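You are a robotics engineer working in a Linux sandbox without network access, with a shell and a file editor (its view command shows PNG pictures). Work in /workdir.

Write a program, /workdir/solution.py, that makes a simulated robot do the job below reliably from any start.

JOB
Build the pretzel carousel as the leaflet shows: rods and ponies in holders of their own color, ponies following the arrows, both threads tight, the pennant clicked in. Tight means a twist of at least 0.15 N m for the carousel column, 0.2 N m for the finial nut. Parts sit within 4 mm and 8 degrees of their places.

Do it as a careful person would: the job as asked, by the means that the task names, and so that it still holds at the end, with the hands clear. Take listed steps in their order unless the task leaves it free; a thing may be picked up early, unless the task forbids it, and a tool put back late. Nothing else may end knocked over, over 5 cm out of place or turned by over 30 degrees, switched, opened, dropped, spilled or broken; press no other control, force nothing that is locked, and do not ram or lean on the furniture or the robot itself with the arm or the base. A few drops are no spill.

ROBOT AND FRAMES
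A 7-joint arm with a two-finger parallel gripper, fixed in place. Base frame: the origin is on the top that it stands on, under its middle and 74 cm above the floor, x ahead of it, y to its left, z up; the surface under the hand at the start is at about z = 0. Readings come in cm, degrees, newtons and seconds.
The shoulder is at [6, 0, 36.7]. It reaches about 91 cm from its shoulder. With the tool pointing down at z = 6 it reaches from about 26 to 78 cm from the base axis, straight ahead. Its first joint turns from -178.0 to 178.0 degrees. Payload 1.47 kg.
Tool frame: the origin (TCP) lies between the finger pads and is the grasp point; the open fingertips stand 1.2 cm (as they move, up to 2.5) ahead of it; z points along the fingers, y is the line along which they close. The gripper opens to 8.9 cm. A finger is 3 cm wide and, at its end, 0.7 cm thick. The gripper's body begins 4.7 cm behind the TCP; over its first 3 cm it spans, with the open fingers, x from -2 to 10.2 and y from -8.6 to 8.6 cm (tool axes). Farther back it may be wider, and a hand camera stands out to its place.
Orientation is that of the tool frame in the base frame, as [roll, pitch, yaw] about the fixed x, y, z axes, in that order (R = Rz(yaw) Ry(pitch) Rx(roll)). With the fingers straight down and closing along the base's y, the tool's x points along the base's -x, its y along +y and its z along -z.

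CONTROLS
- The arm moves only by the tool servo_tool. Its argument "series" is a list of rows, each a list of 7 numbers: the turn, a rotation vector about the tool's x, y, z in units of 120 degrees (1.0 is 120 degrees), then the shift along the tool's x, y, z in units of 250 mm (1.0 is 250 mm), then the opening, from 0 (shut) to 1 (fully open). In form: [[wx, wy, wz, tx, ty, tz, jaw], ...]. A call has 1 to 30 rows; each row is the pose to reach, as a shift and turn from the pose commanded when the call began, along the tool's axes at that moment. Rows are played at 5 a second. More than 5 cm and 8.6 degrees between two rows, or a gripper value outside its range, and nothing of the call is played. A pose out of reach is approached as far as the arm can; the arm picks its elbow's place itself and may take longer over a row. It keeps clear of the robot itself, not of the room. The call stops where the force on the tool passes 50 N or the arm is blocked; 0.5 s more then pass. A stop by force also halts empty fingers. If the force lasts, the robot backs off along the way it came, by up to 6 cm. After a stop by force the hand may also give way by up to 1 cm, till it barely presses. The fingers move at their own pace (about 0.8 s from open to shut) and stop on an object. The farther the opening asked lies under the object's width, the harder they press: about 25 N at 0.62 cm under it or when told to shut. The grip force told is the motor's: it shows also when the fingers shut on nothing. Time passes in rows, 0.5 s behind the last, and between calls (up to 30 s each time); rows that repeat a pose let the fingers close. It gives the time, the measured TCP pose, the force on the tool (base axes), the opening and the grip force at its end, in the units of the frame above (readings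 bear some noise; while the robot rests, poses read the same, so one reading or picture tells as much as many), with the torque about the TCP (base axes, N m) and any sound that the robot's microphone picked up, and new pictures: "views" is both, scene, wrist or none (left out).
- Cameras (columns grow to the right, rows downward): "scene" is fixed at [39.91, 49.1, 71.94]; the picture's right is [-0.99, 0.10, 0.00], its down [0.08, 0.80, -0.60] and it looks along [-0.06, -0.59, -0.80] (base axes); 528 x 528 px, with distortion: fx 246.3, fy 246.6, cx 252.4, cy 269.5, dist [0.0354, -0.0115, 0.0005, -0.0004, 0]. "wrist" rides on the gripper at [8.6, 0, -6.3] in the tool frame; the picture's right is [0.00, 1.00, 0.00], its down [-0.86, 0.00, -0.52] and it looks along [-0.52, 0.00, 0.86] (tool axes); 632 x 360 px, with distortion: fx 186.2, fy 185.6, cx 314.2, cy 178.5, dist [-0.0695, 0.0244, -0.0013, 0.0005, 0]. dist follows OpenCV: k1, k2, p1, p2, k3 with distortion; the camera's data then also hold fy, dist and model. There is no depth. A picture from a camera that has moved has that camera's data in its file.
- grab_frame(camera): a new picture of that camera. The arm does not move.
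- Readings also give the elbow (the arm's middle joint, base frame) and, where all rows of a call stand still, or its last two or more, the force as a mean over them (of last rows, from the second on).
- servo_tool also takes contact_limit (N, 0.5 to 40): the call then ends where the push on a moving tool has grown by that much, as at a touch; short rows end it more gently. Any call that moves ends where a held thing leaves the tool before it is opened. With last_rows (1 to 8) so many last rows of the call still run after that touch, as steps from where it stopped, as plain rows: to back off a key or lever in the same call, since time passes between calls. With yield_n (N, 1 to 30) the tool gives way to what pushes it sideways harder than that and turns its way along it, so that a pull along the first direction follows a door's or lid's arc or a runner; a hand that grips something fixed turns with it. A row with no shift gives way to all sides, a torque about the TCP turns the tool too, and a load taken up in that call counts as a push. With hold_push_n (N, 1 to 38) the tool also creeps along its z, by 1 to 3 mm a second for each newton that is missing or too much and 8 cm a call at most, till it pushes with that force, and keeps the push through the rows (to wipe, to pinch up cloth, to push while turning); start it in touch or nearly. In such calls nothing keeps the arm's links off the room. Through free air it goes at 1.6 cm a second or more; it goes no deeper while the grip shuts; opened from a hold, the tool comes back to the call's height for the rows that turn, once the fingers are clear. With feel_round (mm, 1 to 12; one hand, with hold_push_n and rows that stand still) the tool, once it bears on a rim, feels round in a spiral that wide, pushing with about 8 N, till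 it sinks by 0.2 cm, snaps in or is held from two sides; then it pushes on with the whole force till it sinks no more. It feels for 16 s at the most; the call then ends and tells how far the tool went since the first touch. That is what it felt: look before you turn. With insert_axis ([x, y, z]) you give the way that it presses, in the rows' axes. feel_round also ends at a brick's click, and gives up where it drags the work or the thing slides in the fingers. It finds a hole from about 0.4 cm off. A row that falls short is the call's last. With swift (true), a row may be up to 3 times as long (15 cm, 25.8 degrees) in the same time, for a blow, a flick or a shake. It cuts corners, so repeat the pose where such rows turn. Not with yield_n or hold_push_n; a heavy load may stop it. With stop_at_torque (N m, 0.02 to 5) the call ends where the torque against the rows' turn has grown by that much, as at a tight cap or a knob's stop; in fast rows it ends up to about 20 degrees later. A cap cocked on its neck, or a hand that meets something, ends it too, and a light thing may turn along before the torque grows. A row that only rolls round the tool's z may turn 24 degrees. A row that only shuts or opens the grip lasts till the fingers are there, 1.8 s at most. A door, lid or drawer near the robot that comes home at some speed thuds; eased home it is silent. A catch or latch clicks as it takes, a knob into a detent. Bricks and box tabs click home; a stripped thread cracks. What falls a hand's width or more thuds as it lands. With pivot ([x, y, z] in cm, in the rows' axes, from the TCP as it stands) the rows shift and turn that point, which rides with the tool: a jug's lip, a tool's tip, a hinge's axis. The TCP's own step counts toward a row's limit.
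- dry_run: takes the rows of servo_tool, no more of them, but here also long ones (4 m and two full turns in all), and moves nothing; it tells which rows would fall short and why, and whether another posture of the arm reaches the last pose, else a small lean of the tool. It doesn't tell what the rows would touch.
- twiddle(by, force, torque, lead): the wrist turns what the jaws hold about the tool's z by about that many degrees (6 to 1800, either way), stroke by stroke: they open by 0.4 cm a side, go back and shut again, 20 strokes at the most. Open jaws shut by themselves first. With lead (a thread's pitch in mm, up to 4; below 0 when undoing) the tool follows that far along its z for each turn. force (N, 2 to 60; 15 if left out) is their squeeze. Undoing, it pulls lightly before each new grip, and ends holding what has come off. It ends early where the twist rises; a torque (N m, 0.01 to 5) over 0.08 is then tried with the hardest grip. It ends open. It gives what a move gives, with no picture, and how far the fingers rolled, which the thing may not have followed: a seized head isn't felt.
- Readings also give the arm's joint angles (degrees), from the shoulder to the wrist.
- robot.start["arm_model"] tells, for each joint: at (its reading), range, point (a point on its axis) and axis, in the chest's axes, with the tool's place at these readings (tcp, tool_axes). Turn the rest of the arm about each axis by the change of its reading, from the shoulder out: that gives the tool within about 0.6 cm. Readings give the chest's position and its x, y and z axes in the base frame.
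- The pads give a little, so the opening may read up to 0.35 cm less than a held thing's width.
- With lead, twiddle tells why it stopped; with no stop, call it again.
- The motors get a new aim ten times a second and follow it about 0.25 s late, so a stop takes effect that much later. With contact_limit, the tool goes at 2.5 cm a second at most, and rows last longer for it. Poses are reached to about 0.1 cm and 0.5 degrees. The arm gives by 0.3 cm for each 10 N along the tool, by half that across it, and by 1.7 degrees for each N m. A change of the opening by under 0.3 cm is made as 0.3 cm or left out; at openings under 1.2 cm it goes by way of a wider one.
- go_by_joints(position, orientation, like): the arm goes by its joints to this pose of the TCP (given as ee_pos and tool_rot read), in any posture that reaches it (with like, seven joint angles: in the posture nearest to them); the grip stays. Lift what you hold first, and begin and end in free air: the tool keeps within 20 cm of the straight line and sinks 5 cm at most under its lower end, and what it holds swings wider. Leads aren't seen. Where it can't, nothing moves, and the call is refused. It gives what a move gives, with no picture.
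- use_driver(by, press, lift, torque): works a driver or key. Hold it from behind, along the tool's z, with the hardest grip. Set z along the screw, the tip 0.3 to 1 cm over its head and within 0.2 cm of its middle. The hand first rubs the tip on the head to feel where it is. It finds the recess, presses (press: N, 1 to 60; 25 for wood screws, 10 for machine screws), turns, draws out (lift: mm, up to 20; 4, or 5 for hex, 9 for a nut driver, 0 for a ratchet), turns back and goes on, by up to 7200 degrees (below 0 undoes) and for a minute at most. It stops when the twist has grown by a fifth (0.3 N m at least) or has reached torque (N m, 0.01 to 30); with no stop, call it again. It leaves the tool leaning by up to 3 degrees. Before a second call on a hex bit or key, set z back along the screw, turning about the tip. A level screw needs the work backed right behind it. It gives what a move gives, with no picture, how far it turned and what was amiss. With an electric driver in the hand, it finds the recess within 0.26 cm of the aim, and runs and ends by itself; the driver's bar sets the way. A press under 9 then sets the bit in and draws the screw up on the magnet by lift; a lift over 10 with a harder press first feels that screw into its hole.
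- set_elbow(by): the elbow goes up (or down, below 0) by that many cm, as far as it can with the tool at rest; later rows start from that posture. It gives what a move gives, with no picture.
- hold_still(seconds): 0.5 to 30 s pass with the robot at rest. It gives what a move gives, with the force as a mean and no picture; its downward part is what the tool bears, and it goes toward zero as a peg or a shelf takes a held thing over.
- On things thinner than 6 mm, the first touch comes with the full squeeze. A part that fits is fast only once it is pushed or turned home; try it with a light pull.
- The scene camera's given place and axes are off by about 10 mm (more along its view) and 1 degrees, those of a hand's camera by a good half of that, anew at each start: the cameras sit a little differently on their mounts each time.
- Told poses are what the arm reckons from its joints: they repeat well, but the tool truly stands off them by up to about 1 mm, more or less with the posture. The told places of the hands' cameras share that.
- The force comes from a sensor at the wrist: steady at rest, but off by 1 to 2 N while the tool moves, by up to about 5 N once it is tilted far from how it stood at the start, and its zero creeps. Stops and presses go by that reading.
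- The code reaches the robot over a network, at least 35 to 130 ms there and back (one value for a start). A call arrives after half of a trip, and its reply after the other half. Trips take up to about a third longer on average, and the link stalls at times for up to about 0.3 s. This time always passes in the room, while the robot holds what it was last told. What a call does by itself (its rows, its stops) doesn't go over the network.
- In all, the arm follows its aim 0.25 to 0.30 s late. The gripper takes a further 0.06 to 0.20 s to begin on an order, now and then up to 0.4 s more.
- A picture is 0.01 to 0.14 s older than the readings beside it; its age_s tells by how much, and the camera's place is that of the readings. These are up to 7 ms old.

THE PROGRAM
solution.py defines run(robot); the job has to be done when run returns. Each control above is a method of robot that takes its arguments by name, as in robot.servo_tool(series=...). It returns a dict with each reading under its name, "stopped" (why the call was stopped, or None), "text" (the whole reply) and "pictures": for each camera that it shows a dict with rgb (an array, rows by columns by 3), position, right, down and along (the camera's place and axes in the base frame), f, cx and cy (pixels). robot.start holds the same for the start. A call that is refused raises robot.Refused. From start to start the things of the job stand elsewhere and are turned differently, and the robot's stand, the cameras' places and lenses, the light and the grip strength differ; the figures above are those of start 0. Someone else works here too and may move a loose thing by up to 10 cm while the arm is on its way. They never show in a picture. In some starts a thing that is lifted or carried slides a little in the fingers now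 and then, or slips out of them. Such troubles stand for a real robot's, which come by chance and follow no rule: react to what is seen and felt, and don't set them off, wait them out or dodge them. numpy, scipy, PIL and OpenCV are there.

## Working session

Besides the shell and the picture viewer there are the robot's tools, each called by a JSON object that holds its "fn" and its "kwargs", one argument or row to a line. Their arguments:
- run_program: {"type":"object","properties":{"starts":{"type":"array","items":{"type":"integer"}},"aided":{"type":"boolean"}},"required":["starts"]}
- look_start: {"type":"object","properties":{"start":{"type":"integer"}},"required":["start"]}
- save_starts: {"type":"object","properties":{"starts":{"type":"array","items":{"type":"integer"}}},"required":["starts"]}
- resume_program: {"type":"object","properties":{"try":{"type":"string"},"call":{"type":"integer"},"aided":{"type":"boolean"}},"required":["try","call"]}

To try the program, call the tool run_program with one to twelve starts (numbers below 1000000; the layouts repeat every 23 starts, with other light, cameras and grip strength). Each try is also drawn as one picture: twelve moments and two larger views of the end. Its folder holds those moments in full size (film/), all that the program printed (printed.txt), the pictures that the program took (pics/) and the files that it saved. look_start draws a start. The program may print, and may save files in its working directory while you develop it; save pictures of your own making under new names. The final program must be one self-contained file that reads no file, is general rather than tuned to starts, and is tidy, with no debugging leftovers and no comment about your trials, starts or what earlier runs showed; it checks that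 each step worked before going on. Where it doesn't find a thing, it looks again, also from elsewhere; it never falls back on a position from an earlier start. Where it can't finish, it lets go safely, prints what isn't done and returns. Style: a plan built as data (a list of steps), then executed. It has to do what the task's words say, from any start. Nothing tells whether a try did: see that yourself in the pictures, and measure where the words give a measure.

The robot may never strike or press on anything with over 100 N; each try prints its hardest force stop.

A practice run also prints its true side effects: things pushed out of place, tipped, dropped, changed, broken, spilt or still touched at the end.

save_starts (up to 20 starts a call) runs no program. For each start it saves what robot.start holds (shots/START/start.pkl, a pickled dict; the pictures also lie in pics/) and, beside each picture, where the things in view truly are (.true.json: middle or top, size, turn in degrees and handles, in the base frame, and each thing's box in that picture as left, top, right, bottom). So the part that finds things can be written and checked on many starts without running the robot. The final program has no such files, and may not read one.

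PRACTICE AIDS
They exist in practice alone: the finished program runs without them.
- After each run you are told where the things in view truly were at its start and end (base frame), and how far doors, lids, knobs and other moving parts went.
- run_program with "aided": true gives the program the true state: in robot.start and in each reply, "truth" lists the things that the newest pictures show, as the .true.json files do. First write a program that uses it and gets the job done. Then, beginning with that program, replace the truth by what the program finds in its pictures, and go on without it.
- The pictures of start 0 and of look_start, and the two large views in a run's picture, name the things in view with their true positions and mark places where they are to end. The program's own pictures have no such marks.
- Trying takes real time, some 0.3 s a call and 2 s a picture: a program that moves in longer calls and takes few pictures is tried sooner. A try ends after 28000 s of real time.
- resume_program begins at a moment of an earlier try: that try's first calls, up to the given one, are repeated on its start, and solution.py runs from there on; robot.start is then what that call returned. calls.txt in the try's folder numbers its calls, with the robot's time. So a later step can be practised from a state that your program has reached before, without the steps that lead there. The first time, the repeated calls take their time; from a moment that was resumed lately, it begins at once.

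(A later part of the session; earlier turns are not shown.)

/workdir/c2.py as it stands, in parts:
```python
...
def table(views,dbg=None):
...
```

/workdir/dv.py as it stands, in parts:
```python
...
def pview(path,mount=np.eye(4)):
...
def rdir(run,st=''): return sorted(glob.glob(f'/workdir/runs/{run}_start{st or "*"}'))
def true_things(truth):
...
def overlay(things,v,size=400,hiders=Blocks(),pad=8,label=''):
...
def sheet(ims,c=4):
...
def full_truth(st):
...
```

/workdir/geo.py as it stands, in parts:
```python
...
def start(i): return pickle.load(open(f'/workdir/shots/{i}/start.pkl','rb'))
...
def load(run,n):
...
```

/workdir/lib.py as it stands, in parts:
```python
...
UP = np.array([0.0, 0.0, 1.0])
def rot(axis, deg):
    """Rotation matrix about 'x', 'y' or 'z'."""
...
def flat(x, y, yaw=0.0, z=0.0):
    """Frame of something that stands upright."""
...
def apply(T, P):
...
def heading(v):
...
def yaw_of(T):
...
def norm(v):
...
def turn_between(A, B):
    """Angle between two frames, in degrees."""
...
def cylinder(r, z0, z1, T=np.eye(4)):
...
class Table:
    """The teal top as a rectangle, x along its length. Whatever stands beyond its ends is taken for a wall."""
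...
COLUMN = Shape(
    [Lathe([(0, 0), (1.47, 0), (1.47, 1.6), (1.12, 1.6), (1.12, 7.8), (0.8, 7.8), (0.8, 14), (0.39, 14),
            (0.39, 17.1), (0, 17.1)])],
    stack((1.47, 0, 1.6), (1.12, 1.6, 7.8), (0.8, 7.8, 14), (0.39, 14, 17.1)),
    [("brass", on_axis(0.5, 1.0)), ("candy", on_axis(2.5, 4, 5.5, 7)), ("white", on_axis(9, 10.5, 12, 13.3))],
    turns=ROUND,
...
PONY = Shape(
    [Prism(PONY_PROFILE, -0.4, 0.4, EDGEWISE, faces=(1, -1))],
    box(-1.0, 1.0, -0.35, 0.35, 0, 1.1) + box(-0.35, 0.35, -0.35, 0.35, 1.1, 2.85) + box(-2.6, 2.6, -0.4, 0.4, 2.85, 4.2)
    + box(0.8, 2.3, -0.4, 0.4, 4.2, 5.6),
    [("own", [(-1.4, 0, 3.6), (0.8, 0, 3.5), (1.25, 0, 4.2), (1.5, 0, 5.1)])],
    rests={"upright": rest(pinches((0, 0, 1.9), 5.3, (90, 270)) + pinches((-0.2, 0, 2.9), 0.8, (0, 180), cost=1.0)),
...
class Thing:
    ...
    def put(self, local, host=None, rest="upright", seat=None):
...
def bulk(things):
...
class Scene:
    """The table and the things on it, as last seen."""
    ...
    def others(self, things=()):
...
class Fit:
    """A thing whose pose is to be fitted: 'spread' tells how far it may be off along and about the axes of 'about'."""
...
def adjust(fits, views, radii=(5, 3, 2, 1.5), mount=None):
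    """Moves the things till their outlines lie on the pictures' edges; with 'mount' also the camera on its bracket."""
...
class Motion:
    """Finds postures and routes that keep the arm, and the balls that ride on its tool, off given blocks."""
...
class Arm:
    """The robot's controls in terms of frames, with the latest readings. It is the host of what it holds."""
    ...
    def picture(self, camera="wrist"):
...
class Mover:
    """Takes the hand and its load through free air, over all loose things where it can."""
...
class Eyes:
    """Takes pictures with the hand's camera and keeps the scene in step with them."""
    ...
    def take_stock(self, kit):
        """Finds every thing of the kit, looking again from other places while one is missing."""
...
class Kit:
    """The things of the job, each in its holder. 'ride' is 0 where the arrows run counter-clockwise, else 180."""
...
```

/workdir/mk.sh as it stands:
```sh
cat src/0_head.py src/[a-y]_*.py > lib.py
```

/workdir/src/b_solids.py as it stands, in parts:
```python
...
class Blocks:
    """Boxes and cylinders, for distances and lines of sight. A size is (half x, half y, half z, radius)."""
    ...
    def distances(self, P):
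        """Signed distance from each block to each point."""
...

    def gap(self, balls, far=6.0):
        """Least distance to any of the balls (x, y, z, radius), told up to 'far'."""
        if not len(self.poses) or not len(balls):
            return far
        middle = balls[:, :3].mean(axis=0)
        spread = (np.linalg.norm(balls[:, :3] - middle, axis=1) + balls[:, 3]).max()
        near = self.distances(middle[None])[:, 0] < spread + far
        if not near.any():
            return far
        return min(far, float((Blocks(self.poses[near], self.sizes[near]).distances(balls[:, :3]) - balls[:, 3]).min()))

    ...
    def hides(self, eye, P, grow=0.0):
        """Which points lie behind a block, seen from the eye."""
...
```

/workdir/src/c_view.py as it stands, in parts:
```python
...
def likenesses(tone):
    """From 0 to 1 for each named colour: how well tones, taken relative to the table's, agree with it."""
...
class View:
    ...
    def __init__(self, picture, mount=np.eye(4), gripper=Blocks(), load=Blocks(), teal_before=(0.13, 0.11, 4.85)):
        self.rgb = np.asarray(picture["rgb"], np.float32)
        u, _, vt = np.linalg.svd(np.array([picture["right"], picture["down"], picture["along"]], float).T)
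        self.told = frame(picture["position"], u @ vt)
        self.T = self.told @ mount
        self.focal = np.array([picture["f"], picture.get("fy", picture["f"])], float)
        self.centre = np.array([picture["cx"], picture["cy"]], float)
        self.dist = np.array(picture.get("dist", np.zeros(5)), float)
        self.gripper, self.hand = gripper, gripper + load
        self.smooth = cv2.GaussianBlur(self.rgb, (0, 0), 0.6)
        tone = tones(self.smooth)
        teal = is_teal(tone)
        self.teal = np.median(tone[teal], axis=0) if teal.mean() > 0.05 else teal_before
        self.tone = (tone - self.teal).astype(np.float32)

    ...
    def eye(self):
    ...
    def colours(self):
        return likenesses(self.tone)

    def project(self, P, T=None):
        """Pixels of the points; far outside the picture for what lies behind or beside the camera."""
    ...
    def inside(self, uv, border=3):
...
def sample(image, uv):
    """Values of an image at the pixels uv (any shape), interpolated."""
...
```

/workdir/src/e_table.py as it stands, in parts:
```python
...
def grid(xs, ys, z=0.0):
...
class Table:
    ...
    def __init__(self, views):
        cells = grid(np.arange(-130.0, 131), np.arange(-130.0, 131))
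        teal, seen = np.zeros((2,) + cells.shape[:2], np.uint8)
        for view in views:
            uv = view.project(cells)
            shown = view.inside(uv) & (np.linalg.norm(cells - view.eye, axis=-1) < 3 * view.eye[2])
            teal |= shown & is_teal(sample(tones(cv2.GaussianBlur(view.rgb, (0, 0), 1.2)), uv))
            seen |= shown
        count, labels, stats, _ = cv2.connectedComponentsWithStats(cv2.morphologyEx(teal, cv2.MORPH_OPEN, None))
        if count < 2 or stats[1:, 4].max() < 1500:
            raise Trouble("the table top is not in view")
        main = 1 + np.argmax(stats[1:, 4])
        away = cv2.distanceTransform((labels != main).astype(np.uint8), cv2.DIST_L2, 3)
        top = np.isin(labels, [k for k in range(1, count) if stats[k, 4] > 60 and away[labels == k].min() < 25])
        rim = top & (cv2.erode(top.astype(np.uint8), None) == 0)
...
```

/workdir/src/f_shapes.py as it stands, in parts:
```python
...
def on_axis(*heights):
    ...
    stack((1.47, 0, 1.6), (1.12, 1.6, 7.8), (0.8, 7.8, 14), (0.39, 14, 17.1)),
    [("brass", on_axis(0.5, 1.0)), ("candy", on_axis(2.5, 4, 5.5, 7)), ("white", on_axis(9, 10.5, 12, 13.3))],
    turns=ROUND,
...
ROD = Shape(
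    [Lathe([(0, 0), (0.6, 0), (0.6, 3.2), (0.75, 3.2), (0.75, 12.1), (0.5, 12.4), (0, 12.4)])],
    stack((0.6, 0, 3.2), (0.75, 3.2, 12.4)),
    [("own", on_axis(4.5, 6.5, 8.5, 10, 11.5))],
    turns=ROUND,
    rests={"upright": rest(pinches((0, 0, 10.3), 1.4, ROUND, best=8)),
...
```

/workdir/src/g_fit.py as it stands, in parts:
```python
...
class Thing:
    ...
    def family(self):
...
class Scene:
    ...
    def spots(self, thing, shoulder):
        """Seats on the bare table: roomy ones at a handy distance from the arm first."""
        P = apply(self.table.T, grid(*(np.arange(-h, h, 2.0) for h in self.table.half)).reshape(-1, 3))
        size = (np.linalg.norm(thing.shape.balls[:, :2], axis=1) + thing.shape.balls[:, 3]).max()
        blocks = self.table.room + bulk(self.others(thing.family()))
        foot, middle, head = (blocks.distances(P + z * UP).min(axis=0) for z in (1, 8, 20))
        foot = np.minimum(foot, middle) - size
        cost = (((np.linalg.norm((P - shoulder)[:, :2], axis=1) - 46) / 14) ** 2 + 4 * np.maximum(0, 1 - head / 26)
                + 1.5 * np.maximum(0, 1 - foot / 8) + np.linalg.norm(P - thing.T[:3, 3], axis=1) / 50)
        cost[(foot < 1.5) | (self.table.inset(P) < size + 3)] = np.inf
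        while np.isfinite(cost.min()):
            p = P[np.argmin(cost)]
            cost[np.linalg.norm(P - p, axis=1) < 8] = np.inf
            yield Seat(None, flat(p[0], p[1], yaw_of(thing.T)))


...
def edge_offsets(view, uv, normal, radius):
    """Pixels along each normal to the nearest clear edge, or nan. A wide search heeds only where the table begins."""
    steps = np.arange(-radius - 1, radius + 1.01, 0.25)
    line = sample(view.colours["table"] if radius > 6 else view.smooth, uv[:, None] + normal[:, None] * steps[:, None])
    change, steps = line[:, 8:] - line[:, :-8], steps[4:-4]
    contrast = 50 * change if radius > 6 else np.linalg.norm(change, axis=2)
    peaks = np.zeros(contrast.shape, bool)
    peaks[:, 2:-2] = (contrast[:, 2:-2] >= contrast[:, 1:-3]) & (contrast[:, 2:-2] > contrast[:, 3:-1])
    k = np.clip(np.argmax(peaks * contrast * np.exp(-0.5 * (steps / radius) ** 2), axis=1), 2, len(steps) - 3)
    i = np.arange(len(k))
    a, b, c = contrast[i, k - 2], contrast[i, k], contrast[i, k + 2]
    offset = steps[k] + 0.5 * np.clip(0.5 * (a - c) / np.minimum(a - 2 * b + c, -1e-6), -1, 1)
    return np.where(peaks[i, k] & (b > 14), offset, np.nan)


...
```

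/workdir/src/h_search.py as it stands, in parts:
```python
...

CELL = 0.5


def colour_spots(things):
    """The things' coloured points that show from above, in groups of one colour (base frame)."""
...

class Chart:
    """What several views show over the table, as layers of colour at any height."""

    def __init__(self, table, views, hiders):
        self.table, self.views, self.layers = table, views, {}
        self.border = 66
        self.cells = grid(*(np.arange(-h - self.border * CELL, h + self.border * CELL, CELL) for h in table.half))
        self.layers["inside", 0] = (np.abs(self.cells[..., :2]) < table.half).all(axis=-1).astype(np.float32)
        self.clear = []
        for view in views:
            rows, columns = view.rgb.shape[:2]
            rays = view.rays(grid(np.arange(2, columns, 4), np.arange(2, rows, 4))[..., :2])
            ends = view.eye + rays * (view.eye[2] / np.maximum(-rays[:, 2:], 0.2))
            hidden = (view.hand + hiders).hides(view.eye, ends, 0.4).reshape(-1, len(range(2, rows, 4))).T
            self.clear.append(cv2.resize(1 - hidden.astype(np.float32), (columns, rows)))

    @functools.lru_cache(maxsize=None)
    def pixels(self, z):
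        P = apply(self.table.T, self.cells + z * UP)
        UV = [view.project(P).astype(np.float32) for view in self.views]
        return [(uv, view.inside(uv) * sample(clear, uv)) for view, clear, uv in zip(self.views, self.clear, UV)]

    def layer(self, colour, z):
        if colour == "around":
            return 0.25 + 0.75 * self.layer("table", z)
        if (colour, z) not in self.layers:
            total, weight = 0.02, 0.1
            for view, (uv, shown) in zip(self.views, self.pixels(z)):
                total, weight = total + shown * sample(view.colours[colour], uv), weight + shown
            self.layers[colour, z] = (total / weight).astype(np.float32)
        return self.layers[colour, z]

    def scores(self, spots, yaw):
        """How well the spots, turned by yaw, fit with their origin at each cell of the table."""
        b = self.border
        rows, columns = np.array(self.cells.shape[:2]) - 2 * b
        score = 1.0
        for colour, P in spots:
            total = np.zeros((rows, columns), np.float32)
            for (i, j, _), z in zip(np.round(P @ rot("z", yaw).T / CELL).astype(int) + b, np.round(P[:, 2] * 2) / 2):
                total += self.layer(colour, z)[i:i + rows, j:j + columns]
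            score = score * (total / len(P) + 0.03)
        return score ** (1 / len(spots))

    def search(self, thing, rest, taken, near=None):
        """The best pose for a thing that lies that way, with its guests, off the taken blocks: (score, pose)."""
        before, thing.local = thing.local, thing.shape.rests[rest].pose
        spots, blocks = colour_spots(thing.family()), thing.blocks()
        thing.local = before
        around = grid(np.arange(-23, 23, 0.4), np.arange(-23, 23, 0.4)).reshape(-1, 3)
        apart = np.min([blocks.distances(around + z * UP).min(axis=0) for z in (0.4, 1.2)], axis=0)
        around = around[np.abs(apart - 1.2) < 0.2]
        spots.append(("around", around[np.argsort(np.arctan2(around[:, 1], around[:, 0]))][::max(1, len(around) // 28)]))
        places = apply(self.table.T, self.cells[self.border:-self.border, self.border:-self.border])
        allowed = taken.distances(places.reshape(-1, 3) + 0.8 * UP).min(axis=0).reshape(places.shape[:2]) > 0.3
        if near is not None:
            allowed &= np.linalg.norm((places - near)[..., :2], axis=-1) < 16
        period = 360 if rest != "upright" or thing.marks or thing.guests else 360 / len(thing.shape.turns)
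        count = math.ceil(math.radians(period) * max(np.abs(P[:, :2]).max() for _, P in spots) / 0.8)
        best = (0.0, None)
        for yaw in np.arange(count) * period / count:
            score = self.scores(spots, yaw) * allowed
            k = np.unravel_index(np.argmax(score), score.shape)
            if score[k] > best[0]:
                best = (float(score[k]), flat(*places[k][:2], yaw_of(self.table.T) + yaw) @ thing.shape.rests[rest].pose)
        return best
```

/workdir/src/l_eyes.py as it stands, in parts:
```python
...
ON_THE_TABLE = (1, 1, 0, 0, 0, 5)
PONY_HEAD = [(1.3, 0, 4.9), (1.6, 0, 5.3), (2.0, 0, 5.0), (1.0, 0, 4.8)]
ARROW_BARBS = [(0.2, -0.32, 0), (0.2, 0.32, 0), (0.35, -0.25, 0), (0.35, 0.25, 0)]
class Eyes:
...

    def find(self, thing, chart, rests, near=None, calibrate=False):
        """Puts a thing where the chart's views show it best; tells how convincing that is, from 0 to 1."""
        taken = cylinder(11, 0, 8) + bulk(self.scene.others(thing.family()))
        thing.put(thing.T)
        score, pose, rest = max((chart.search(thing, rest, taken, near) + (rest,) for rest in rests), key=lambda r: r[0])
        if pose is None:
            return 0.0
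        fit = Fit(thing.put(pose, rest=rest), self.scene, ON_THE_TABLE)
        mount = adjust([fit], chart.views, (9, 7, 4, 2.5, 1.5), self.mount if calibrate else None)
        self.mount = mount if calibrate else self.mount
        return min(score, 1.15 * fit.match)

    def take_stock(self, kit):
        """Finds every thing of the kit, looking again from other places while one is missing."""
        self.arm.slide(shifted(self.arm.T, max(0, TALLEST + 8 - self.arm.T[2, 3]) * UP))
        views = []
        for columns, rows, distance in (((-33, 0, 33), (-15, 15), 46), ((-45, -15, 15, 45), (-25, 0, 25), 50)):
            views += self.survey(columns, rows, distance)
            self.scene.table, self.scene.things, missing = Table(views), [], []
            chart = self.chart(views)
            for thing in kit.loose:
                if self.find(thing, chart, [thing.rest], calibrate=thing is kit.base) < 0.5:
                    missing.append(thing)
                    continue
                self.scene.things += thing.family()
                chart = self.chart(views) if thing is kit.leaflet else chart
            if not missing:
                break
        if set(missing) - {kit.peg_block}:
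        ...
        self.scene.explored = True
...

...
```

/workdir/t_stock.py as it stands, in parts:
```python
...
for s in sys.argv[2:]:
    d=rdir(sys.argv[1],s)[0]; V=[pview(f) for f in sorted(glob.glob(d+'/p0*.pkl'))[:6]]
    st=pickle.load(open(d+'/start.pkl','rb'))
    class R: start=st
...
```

```bash
cd /workdir && cat > ed.py <<'EOF'
def sub(path, a, b, n=1):
    path='/workdir/src/'+path if not path.startswith('/') else path
    s=open(path).read(); assert a in s,(path,a); open(path,'w').write(s.replace(a,b,n))
def between(path, a, b, new):
    path='/workdir/src/'+path
    s=open(path).read(); i=s.index(a); j=s.index(b,i) if b else len(s); open(path,'w').write(s[:i]+new+s[j:])
EOF
python - <<'EOF'
from ed import *
sub('b_solids.py','''    def gap(self, balls''','''    def nearest(self, P):
        """Distance from each of many points to the nearest block."""
        return functools.reduce(np.minimum, (Blocks(*block).distances(P)[0] for block in zip(self.poses, self.sizes)))

    def gap(self, balls''')
sub('g_fit.py','blocks.distances(P + z * UP).min(axis=0)','blocks.nearest(P + z * UP)')
between('h_search.py','class Chart',None,'''class Chart:
    """What several views show over the table, as layers of colour at any height."""

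    def __init__(self, table, views, hiders):
        self.table, self.views = table, views
        self.places = apply(table.T, grid(*(np.arange(-h, h, CELL) for h in table.half)))
        self.layers = {("inside", 0): np.pad(np.ones(self.places.shape[:2], np.float32), BORDER)}
        self.clear = []
        for view in views:
            rows, columns = view.rgb.shape[:2]
            rays = view.rays(grid(np.arange(2, columns, 4), np.arange(2, rows, 4))[..., :2])
            ends = view.eye + rays * (view.eye[2] / np.maximum(-rays[:, 2:], 0.2))
            hidden = (view.hand + hiders).hides(view.eye, ends, 0.4).reshape(-1, len(range(2, rows, 4))).T
            self.clear.append(cv2.resize(1 - hidden.astype(np.float32), (columns, rows)))

    def layer(self, colour, z):
        if (colour, z) not in self.layers:
            total, weight = 0.02, 0.1
            for view, clear in zip(self.views, self.clear):
                uv = view.project(self.places + z * UP)
                shown = view.inside(uv) * sample(clear, uv)
                total, weight = total + shown * sample(view.likeness(colour), uv), weight + shown
            self.layers[colour, z] = np.pad((total / weight).astype(np.float32), BORDER, constant_values=0.2)
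        return self.layers[colour, z]

    def scores(self, spots, yaw):
        """How well the spots, turned by yaw, fit with their origin at each place on the table."""
        rows, columns = self.places.shape[:2]
        score = 1.0
        for colour, P, floor in spots:
            total = np.zeros((rows, columns), np.float32)
            for (i, j, _), z in zip(np.round(P @ rot("z", yaw).T / CELL).astype(int) + BORDER, np.round(P[:, 2] * 2) / 2):
                total += self.layer(colour, z)[i:i + rows, j:j + columns]
            score = score * (floor + (1.03 - floor) * total / len(P))
        return score ** (1 / len(spots))

    def search(self, thing, rest, taken, near=None):
        """The best pose for a thing that lies that way, with its guests, off the taken blocks: (score, pose)."""
        before, thing.local = thing.local, thing.shape.rests[rest].pose
        spots, blocks = [(colour, P, 0.03) for colour, P in colour_spots(thing.family())], thing.blocks()
        thing.local = before
        around = grid(np.arange(-23, 23, 0.4), np.arange(-23, 23, 0.4)).reshape(-1, 3)
        around = around[np.abs(np.minimum(blocks.nearest(around + 0.4 * UP), blocks.nearest(around + 1.2 * UP)) - 1.2) < 0.2]
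        spots.append(("table", around[np.argsort(np.arctan2(around[:, 1], around[:, 0]))][::max(1, len(around) // 28)], 0.28))
        allowed = taken.nearest(self.places.reshape(-1, 3) + 0.8 * UP).reshape(self.places.shape[:2]) > 0.3
        if near is not None:
            allowed &= np.linalg.norm((self.places - near)[..., :2], axis=-1) < 18
        period = 360 if rest != "upright" or thing.marks or thing.guests else 360 / len(thing.shape.turns)
        count = math.ceil(math.radians(period) * max(np.abs(P[:, :2]).max() for _, P, _ in spots) / 0.8)
        best = (0.0, None)
        for yaw in np.arange(count) * period / count:
            score = self.scores(spots, yaw) * allowed
            k = np.unravel_index(np.argmax(score), score.shape)
            if score[k] > best[0]:
                best = (float(score[k]), flat(*self.places[k][:2], yaw_of(self.table.T) + yaw) @ thing.shape.rests[rest].pose)
        return best


''')
sub('h_search.py','CELL = 0.5\n','CELL = 0.5\nBORDER = 70\n')
sub('c_view.py','''        return likenesses(self.tone)
''','''        return {colour: np.uint8(255 * likeness) for colour, likeness in likenesses(self.tone).items()}

    def likeness(self, colour):
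        return self.colours[colour] / np.float32(255)
''')
sub('g_fit.py','view.colours["table"]','view.likeness("table")')
sub('c_view.py','''        self.rgb = np.asarray(picture["rgb"], np.float32)
''','''        self.rgb = np.asarray(picture["rgb"])
''')
sub('c_view.py','cv2.GaussianBlur(self.rgb, (0, 0), 0.6)','cv2.GaussianBlur(np.float32(self.rgb), (0, 0), 0.6)')
sub('e_table.py','cv2.GaussianBlur(view.rgb, (0, 0), 1.2)','cv2.GaussianBlur(view.smooth, (0, 0), 1.0)')
EOF
sh mk.sh; python t_stock.py 025 0 6 10 11 1; python -c "
import resource,numpy,cv2,scipy.sparse.csgraph,scipy.spatial.transform;print(resource.getrusage(resource.RUSAGE_SELF).ru_maxrss//1024)"
cat > t_scene.py <<'EOF'
import sys; sys.path.insert(0,'/workdir')
from dv import *
def load_scene(d):
    S=pickle.load(open(d+'/scene.pkl','rb')); return S
if __name__=='__main__':
  for d in sorted(glob.glob('runs/%s_*/scene.pkl'%sys.argv[1])):
    d=d[:-10]; st=int(d.split('start')[1]); S=load_scene(d); th=true_things(full_truth(st)); out=[]; bad=[]
    for t in th:
        c=[(norm((T-t.T)[:3,3]),n,col,T) for n,col,T in S['things'] if n.split()[-1]==t.name.split()[-1]]
        e,n,col,T=min(c,key=lambda x:x[0]); out.append(e)
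        if col!=t.colour or (t.shape is PONY and turn_between(T,t.T)>8): bad.append(t.name)
    print(st,np.round(out,2),bad,np.round(S['mount'][:3,3],2))
EOF
python t_scene.py 025
```

```text
0 3.9s 6 203 MB ['base 0.73', 'leafle 0.89', 'canopy 0.79', 'rod ra 0.70', 'pony t 0.82', 'rod gu 0.95', 'peg bl 0.76', 'column 0.89', 'finial 0.84'] [61.5 41. ]
6 3.6s 6 259 MB ['base 0.86', 'leafle 0.67', 'canopy 0.79', 'rod ra 0.72', 'pony t 0.80', 'rod gu 0.91', 'peg bl 0.86', 'column 0.95', 'finial 0.95'] [60.  40.5]
10 3.6s 6 264 MB ['base 0.85', 'leafle 0.93', 'canopy 0.70', 'rod ra 0.73', 'pony t 0.82', 'rod gu 0.88', 'peg bl 0.85', 'column 0.96', 'finial 0.94'] [59.5 40. ]
11 3.8s 6 266 MB ['base 0.72', 'leafle 0.78', 'canopy 0.73', 'rod ra 0.76', 'pony t 0.76', 'rod gu 0.94', 'peg bl 0.78', 'column 0.86', 'finial 0.83'] [60.46 40.31]
1 4.0s 6 269 MB ['base 0.70', 'leafle 0.80', 'canopy 0.72', 'rod ra 0.73', 'pony t 0.92', 'rod gu 0.92', 'peg bl 0.90', 'column 0.86', 'finial 0.77'] [60.9  40.89]
82
1 [ 0.02  0.01  0.04  0.11  0.08  0.04  0.08  0.08  0.03  0.04  0.03  0.07  0.02  0.04  0.08 16.56] [] [-0.89 -0.02 -0.13]
2 [0.05 0.12 0.09 0.1  0.09 0.1  0.09 0.11 0.12 0.12 0.13 0.13 0.14 0.1  0.03 0.05] [] [ 0.32 -0.09  0.3 ]
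3 [0.15 0.13 0.15 0.03 0.11 0.09 0.07 0.11 0.14 0.1  0.08 0.15 0.12 0.08 0.21 0.17] [] [-0.48 -0.33 -0.26]
4 [0.15 0.2  0.2  0.17 0.18 0.18 0.17 0.15 0.15 0.13 0.12 0.11 0.09 0.08 0.21 0.16] [] [ 0.06  0.3  -0.08]
5 [0.07 0.12 0.1  0.09 0.09 0.07 0.11 0.05 0.08 0.11 0.07 0.05 0.03 0.11 0.1  0.12] [] [-0.48  0.7  -1.37]
7 [0.04 0.04 0.11 0.1  0.1  0.1  0.09 0.11 0.08 0.06 0.07 0.04 0.08 0.04 0.11 0.05] [] [-0.27 -0.19  0.11]
8 [0.04 0.09 0.08 0.11 0.08 0.09 0.07 0.08 0.12 0.12 0.09 0.14 0.13 0.13 0.08 0.1 ] [] [ 0.24 -0.25  1.48]
9 [0.11 0.03 0.02 0.05 0.03 0.06 0.04 0.08 0.05 0.04 0.03 0.06 0.06 0.05 0.13 0.07] [] [ 0.22 -0.21 -0.3 ]
```

```bash
cd /workdir && python - <<'EOF'
from ed import *
between('h_search.py','        best = (0.0, None)\n',None,'''        found = []
        for yaw in np.arange(count) * period / count:
            score = self.scores(spots, yaw) * allowed
            k = np.unravel_index(np.argmax(score), score.shape)
            found.append((score[k], flat(*self.places[k][:2], yaw_of(self.table.T) + yaw) @ thing.shape.rests[rest].pose))
        found.sort(key=lambda result: -result[0])
        rivals = [result for result in found if result[0] > 0.75 * found[0][0] and turn_between(result[1], found[0][1]) > 100]
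        return found[:1] + rivals[:1]


''')
sub('h_search.py','"""The best pose for a thing that lies that way, with its guests, off the taken blocks: (score, pose)."""','"""The best (score, pose) for a thing that lies that way off the taken blocks, and any rival turned about."""')
between('l_eyes.py','    def find(','    def take_stock','''    def find(self, thing, chart, rests, near=None):
        """Puts a thing where the chart's views show it best; tells how convincing that is, from 0 to 1."""
        taken = cylinder(11, 0, 8) + bulk(self.scene.others(thing.family()))
        results = []
        for rest in rests:
            for score, pose in chart.search(thing.put(thing.T), rest, taken, near):
                fit = Fit(thing.put(pose), self.scene, ON_THE_TABLE)
                adjust([fit], chart.views, WIDE_SEARCH)
                results.append((score * fit.match, min(score, 1.15 * fit.match), thing.T, rest))
        _, conviction, pose, rest = max(results, key=lambda result: result[0])
        thing.put(pose, rest=rest)
        return conviction

''')
sub('l_eyes.py','''            for thing in kit.loose:
                if self.find(thing, chart, [thing.rest], calibrate=thing is kit.base) < 0.5:''','''            self.find(kit.base, chart, ["upright"])
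            self.mount = adjust([Fit(kit.base, self.scene, ON_THE_TABLE)], views, WIDE_SEARCH, self.mount)
            chart = self.chart(views)
            for thing in kit.loose:
                if self.find(thing, chart, [thing.rest]) < 0.5:''')
sub('l_eyes.py','PONY_HEAD =','WIDE_SEARCH = (9, 7, 4, 2.5, 1.5)\nPONY_HEAD =')
sub('f_shapes.py','''[("brass", on_axis(0.5, 1.0)), ("candy", on_axis(2.5, 4, 5.5, 7)), ("white", on_axis(9, 10.5, 12, 13.3))]''','''[("brass", [(0, y, 0.8) for y in (-0.8, 0, 0.8)]), ("candy", [(0, y, z) for y in (-0.6, 0.6) for z in (2.5, 4, 5.5, 7)]),
     ("white", on_axis(9, 10.5, 12, 13.3))]''')
EOF
sh mk.sh; cat >> t_stock.py <<'EOF'
    th=true_things(full_truth(int(s))); print('   ',[round(min(norm((x.T-t.T)[:3,3]) for x in scene.things if x.shape is t.shape),2) for t in th if t.shape not in (ROD,PONY)])
EOF
python t_stock.py 025 0 1 2 3 4 5 6 7 8 9 10 11; python t_stock.py 024 20 37 41
```

```text
0 5.3s 6 204 MB ['base 0.66', 'base 0.81', 'leafle 0.90', 'canopy 0.79', 'rod ra 0.70', 'pony t 0.82', 'rod gu 0.95', 'peg bl 0.77', 'column 0.89', 'finial 0.80'] [61.5 41. ]
    [0.04, 0.11, 0.13, 0.1]
1 5.0s 6 259 MB ['base 0.51', 'base 0.83', 'leafle 0.80', 'canopy 0.73', 'rod ra 0.73', 'pony t 0.92', 'rod gu 0.92', 'peg bl 0.92', 'column 0.87', 'finial 0.78'] [60.9  40.89]
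    [0.2, 0.17, 0.18, 16.76]
2 4.9s 6 264 MB ['base 0.63', 'base 0.80', 'leafle 0.89', 'canopy 0.80', 'rod ra 0.83', 'pony t 0.74', 'rod gu 0.84', 'peg bl 0.89', 'column 0.93', 'finial 0.90'] [60.  40.5]
    [0.05, 0.1, 0.05, 0.08]
3 4.6s 6 268 MB ['base 0.63', 'base 0.80', 'leafle 0.91', 'canopy 0.72', 'rod ra 0.71', 'pony t 0.83', 'rod gu 0.92', 'peg bl 0.67', 'column 0.92', 'finial 0.73'] [59.97 40.04]
    [0.2, 0.15, 0.14, 0.22]
4 5.0s 6 272 MB ['base 0.83', 'base 0.81', 'leafle 0.76', 'canopy 0.66', 'rod ra 0.81', 'pony t 0.82', 'rod gu 0.93', 'peg bl 0.65', 'column 0.76', 'finial 0.75'] [60. 40.]
    [0.13, 0.18, 0.11, 0.02]
5 4.9s 6 272 MB ['base 0.42', 'base 0.87', 'leafle 0.80', 'canopy 0.77', 'rod ra 0.80', 'pony t 0.84', 'rod gu 0.92', 'peg bl 0.77', 'column 0.96', 'finial 0.91'] [59.  39.5]
    [0.12, 0.03, 0.1, 0.05]
6 4.9s 6 274 MB ['base 0.74', 'base 0.84', 'leafle 0.66', 'canopy 0.79', 'rod ra 0.71', 'pony t 0.80', 'rod gu 0.91', 'peg bl 0.86', 'column 0.94', 'finial 0.92'] [60.  40.5]
    [0.16, 0.17, 0.18, 0.15]
7 5.1s 6 274 MB ['base 0.81', 'base 0.88', 'leafle 0.89', 'canopy 0.74', 'rod ra 0.72', 'pony t 0.88', 'rod gu 0.87', 'peg bl 0.73', 'column 0.92', 'finial 0.82'] [60. 40.]
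    [0.07, 0.14, 0.19, 0.03]
8 5.2s 6 277 MB ['base 0.48', 'base 0.84', 'leafle 0.90', 'canopy 0.76', 'rod ra 0.77', 'pony t 0.87', 'rod gu 0.98', 'peg bl 0.80', 'column 0.98', 'finial 0.91'] [61.5 42.5]
    [0.03, 0.13, 0.11, 0.04]
9 5.3s 6 277 MB ['base 0.69', 'base 0.82', 'leafle 0.92', 'canopy 0.76', 'rod ra 0.76', 'pony t 0.85', 'rod gu 0.93', 'peg bl 0.74', 'column 0.91', 'finial 0.94'] [60.  46.5]
    [0.14, 0.05, 0.15, 0.02]
10 4.7s 6 277 MB ['base 0.85', 'base 0.86', 'leafle 0.92', 'canopy 0.70', 'rod ra 0.74', 'pony t 0.82', 'rod gu 0.88', 'peg bl 0.85', 'column 0.95', 'finial 0.94'] [59.5 40. ]
    [0.11, 0.07, 0.09, 0.07]
11 4.8s 6 279 MB ['base 0.55', 'base 0.86', 'leafle 0.78', 'canopy 0.74', 'rod ra 0.77', 'pony t 0.76', 'rod gu 0.94', 'peg bl 0.80', 'column 0.85', 'finial 0.83'] [60.46 40.31]
    [0.13, 0.17, 0.26, 0.39]
20 4.7s 6 203 MB ['base 0.63', 'base 0.83', 'leafle 0.68', 'canopy 0.66', 'rod ra 0.74', 'pony t 0.74', 'rod gu 0.93', 'peg bl 0.93', 'column 0.88', 'finial 0.89'] [59.4 39.6]
    [0.0, 0.06, 0.08, 0.08]
37 4.9s 6 259 MB ['base 0.56', 'base 0.83', 'leafle 0.87', 'canopy 0.75', 'rod ra 0.67', 'pony t 0.92', 'rod gu 0.90', 'peg bl 0.87', 'column 0.94', 'finial 0.90'] [59.4  39.95]
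    [0.14, 0.12, 0.12, 0.2]
41 4.6s 6 262 MB ['base 0.75', 'base 0.77', 'leafle 0.87', 'canopy 0.79', 'rod ra 0.76', 'pony t 0.90', 'rod gu 0.90', 'peg bl 0.87', 'column 0.93', 'finial 0.91'] [60.98 40.87]
    [0.17, 0.19, 0.16, 0.18]
```

```bash
cd /workdir && cat > t_x.py <<'EOF'
import sys; sys.path.insert(0,'/workdir')
from dv import *
d=rdir('025','1')[0]; V=[pview(f) for f in sorted(glob.glob(d+'/p0*.pkl'))[:6]]
st=pickle.load(open(d+'/start.pkl','rb'))
class R: start=st
scene=Scene(Table(V)); eyes=Eyes(Mover(Arm(R),Motion(st),scene)); kit=Kit()
eyes.arm.slide=lambda *a:0; eyes.survey=lambda *a:V
eyes.take_stock(kit); ch=eyes.chart(V)
c=kit.column; taken=bulk(scene.others([c,kit.nut]))
for s,T in ch.search(c.put(c.T),'lying',taken):
    f=Fit(c.put(T),scene,ON_THE_TABLE); adjust([f],V,WIDE_SEARCH); print(s,f.match,f.count,c.T[:3,3],heading(c.T[:3,2]))
print(kit.nut.T[:3,3])
tc=[t for t in true_things(full_truth(1)) if t.shape is COLUMN][0]; print(tc.T[:3,3],heading(tc.T[:3,2]))
V.sort(key=lambda v:norm(v.project(tc.T[:3,3])-(316,140)))
sheet([overlay([tc],v,400,pad=15) for v in V[:2]]+[overlay([c],v,400,pad=15) for v in V[:2]],4)
EOF
python t_x.py
```

```text
0.96107596 0.7528230865746549 797 [57.41 30.09  1.47] 164.02058320115023
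[53.35 34.61 -0.  ]
[40.65 30.19  1.47] 15.000000000000002
```

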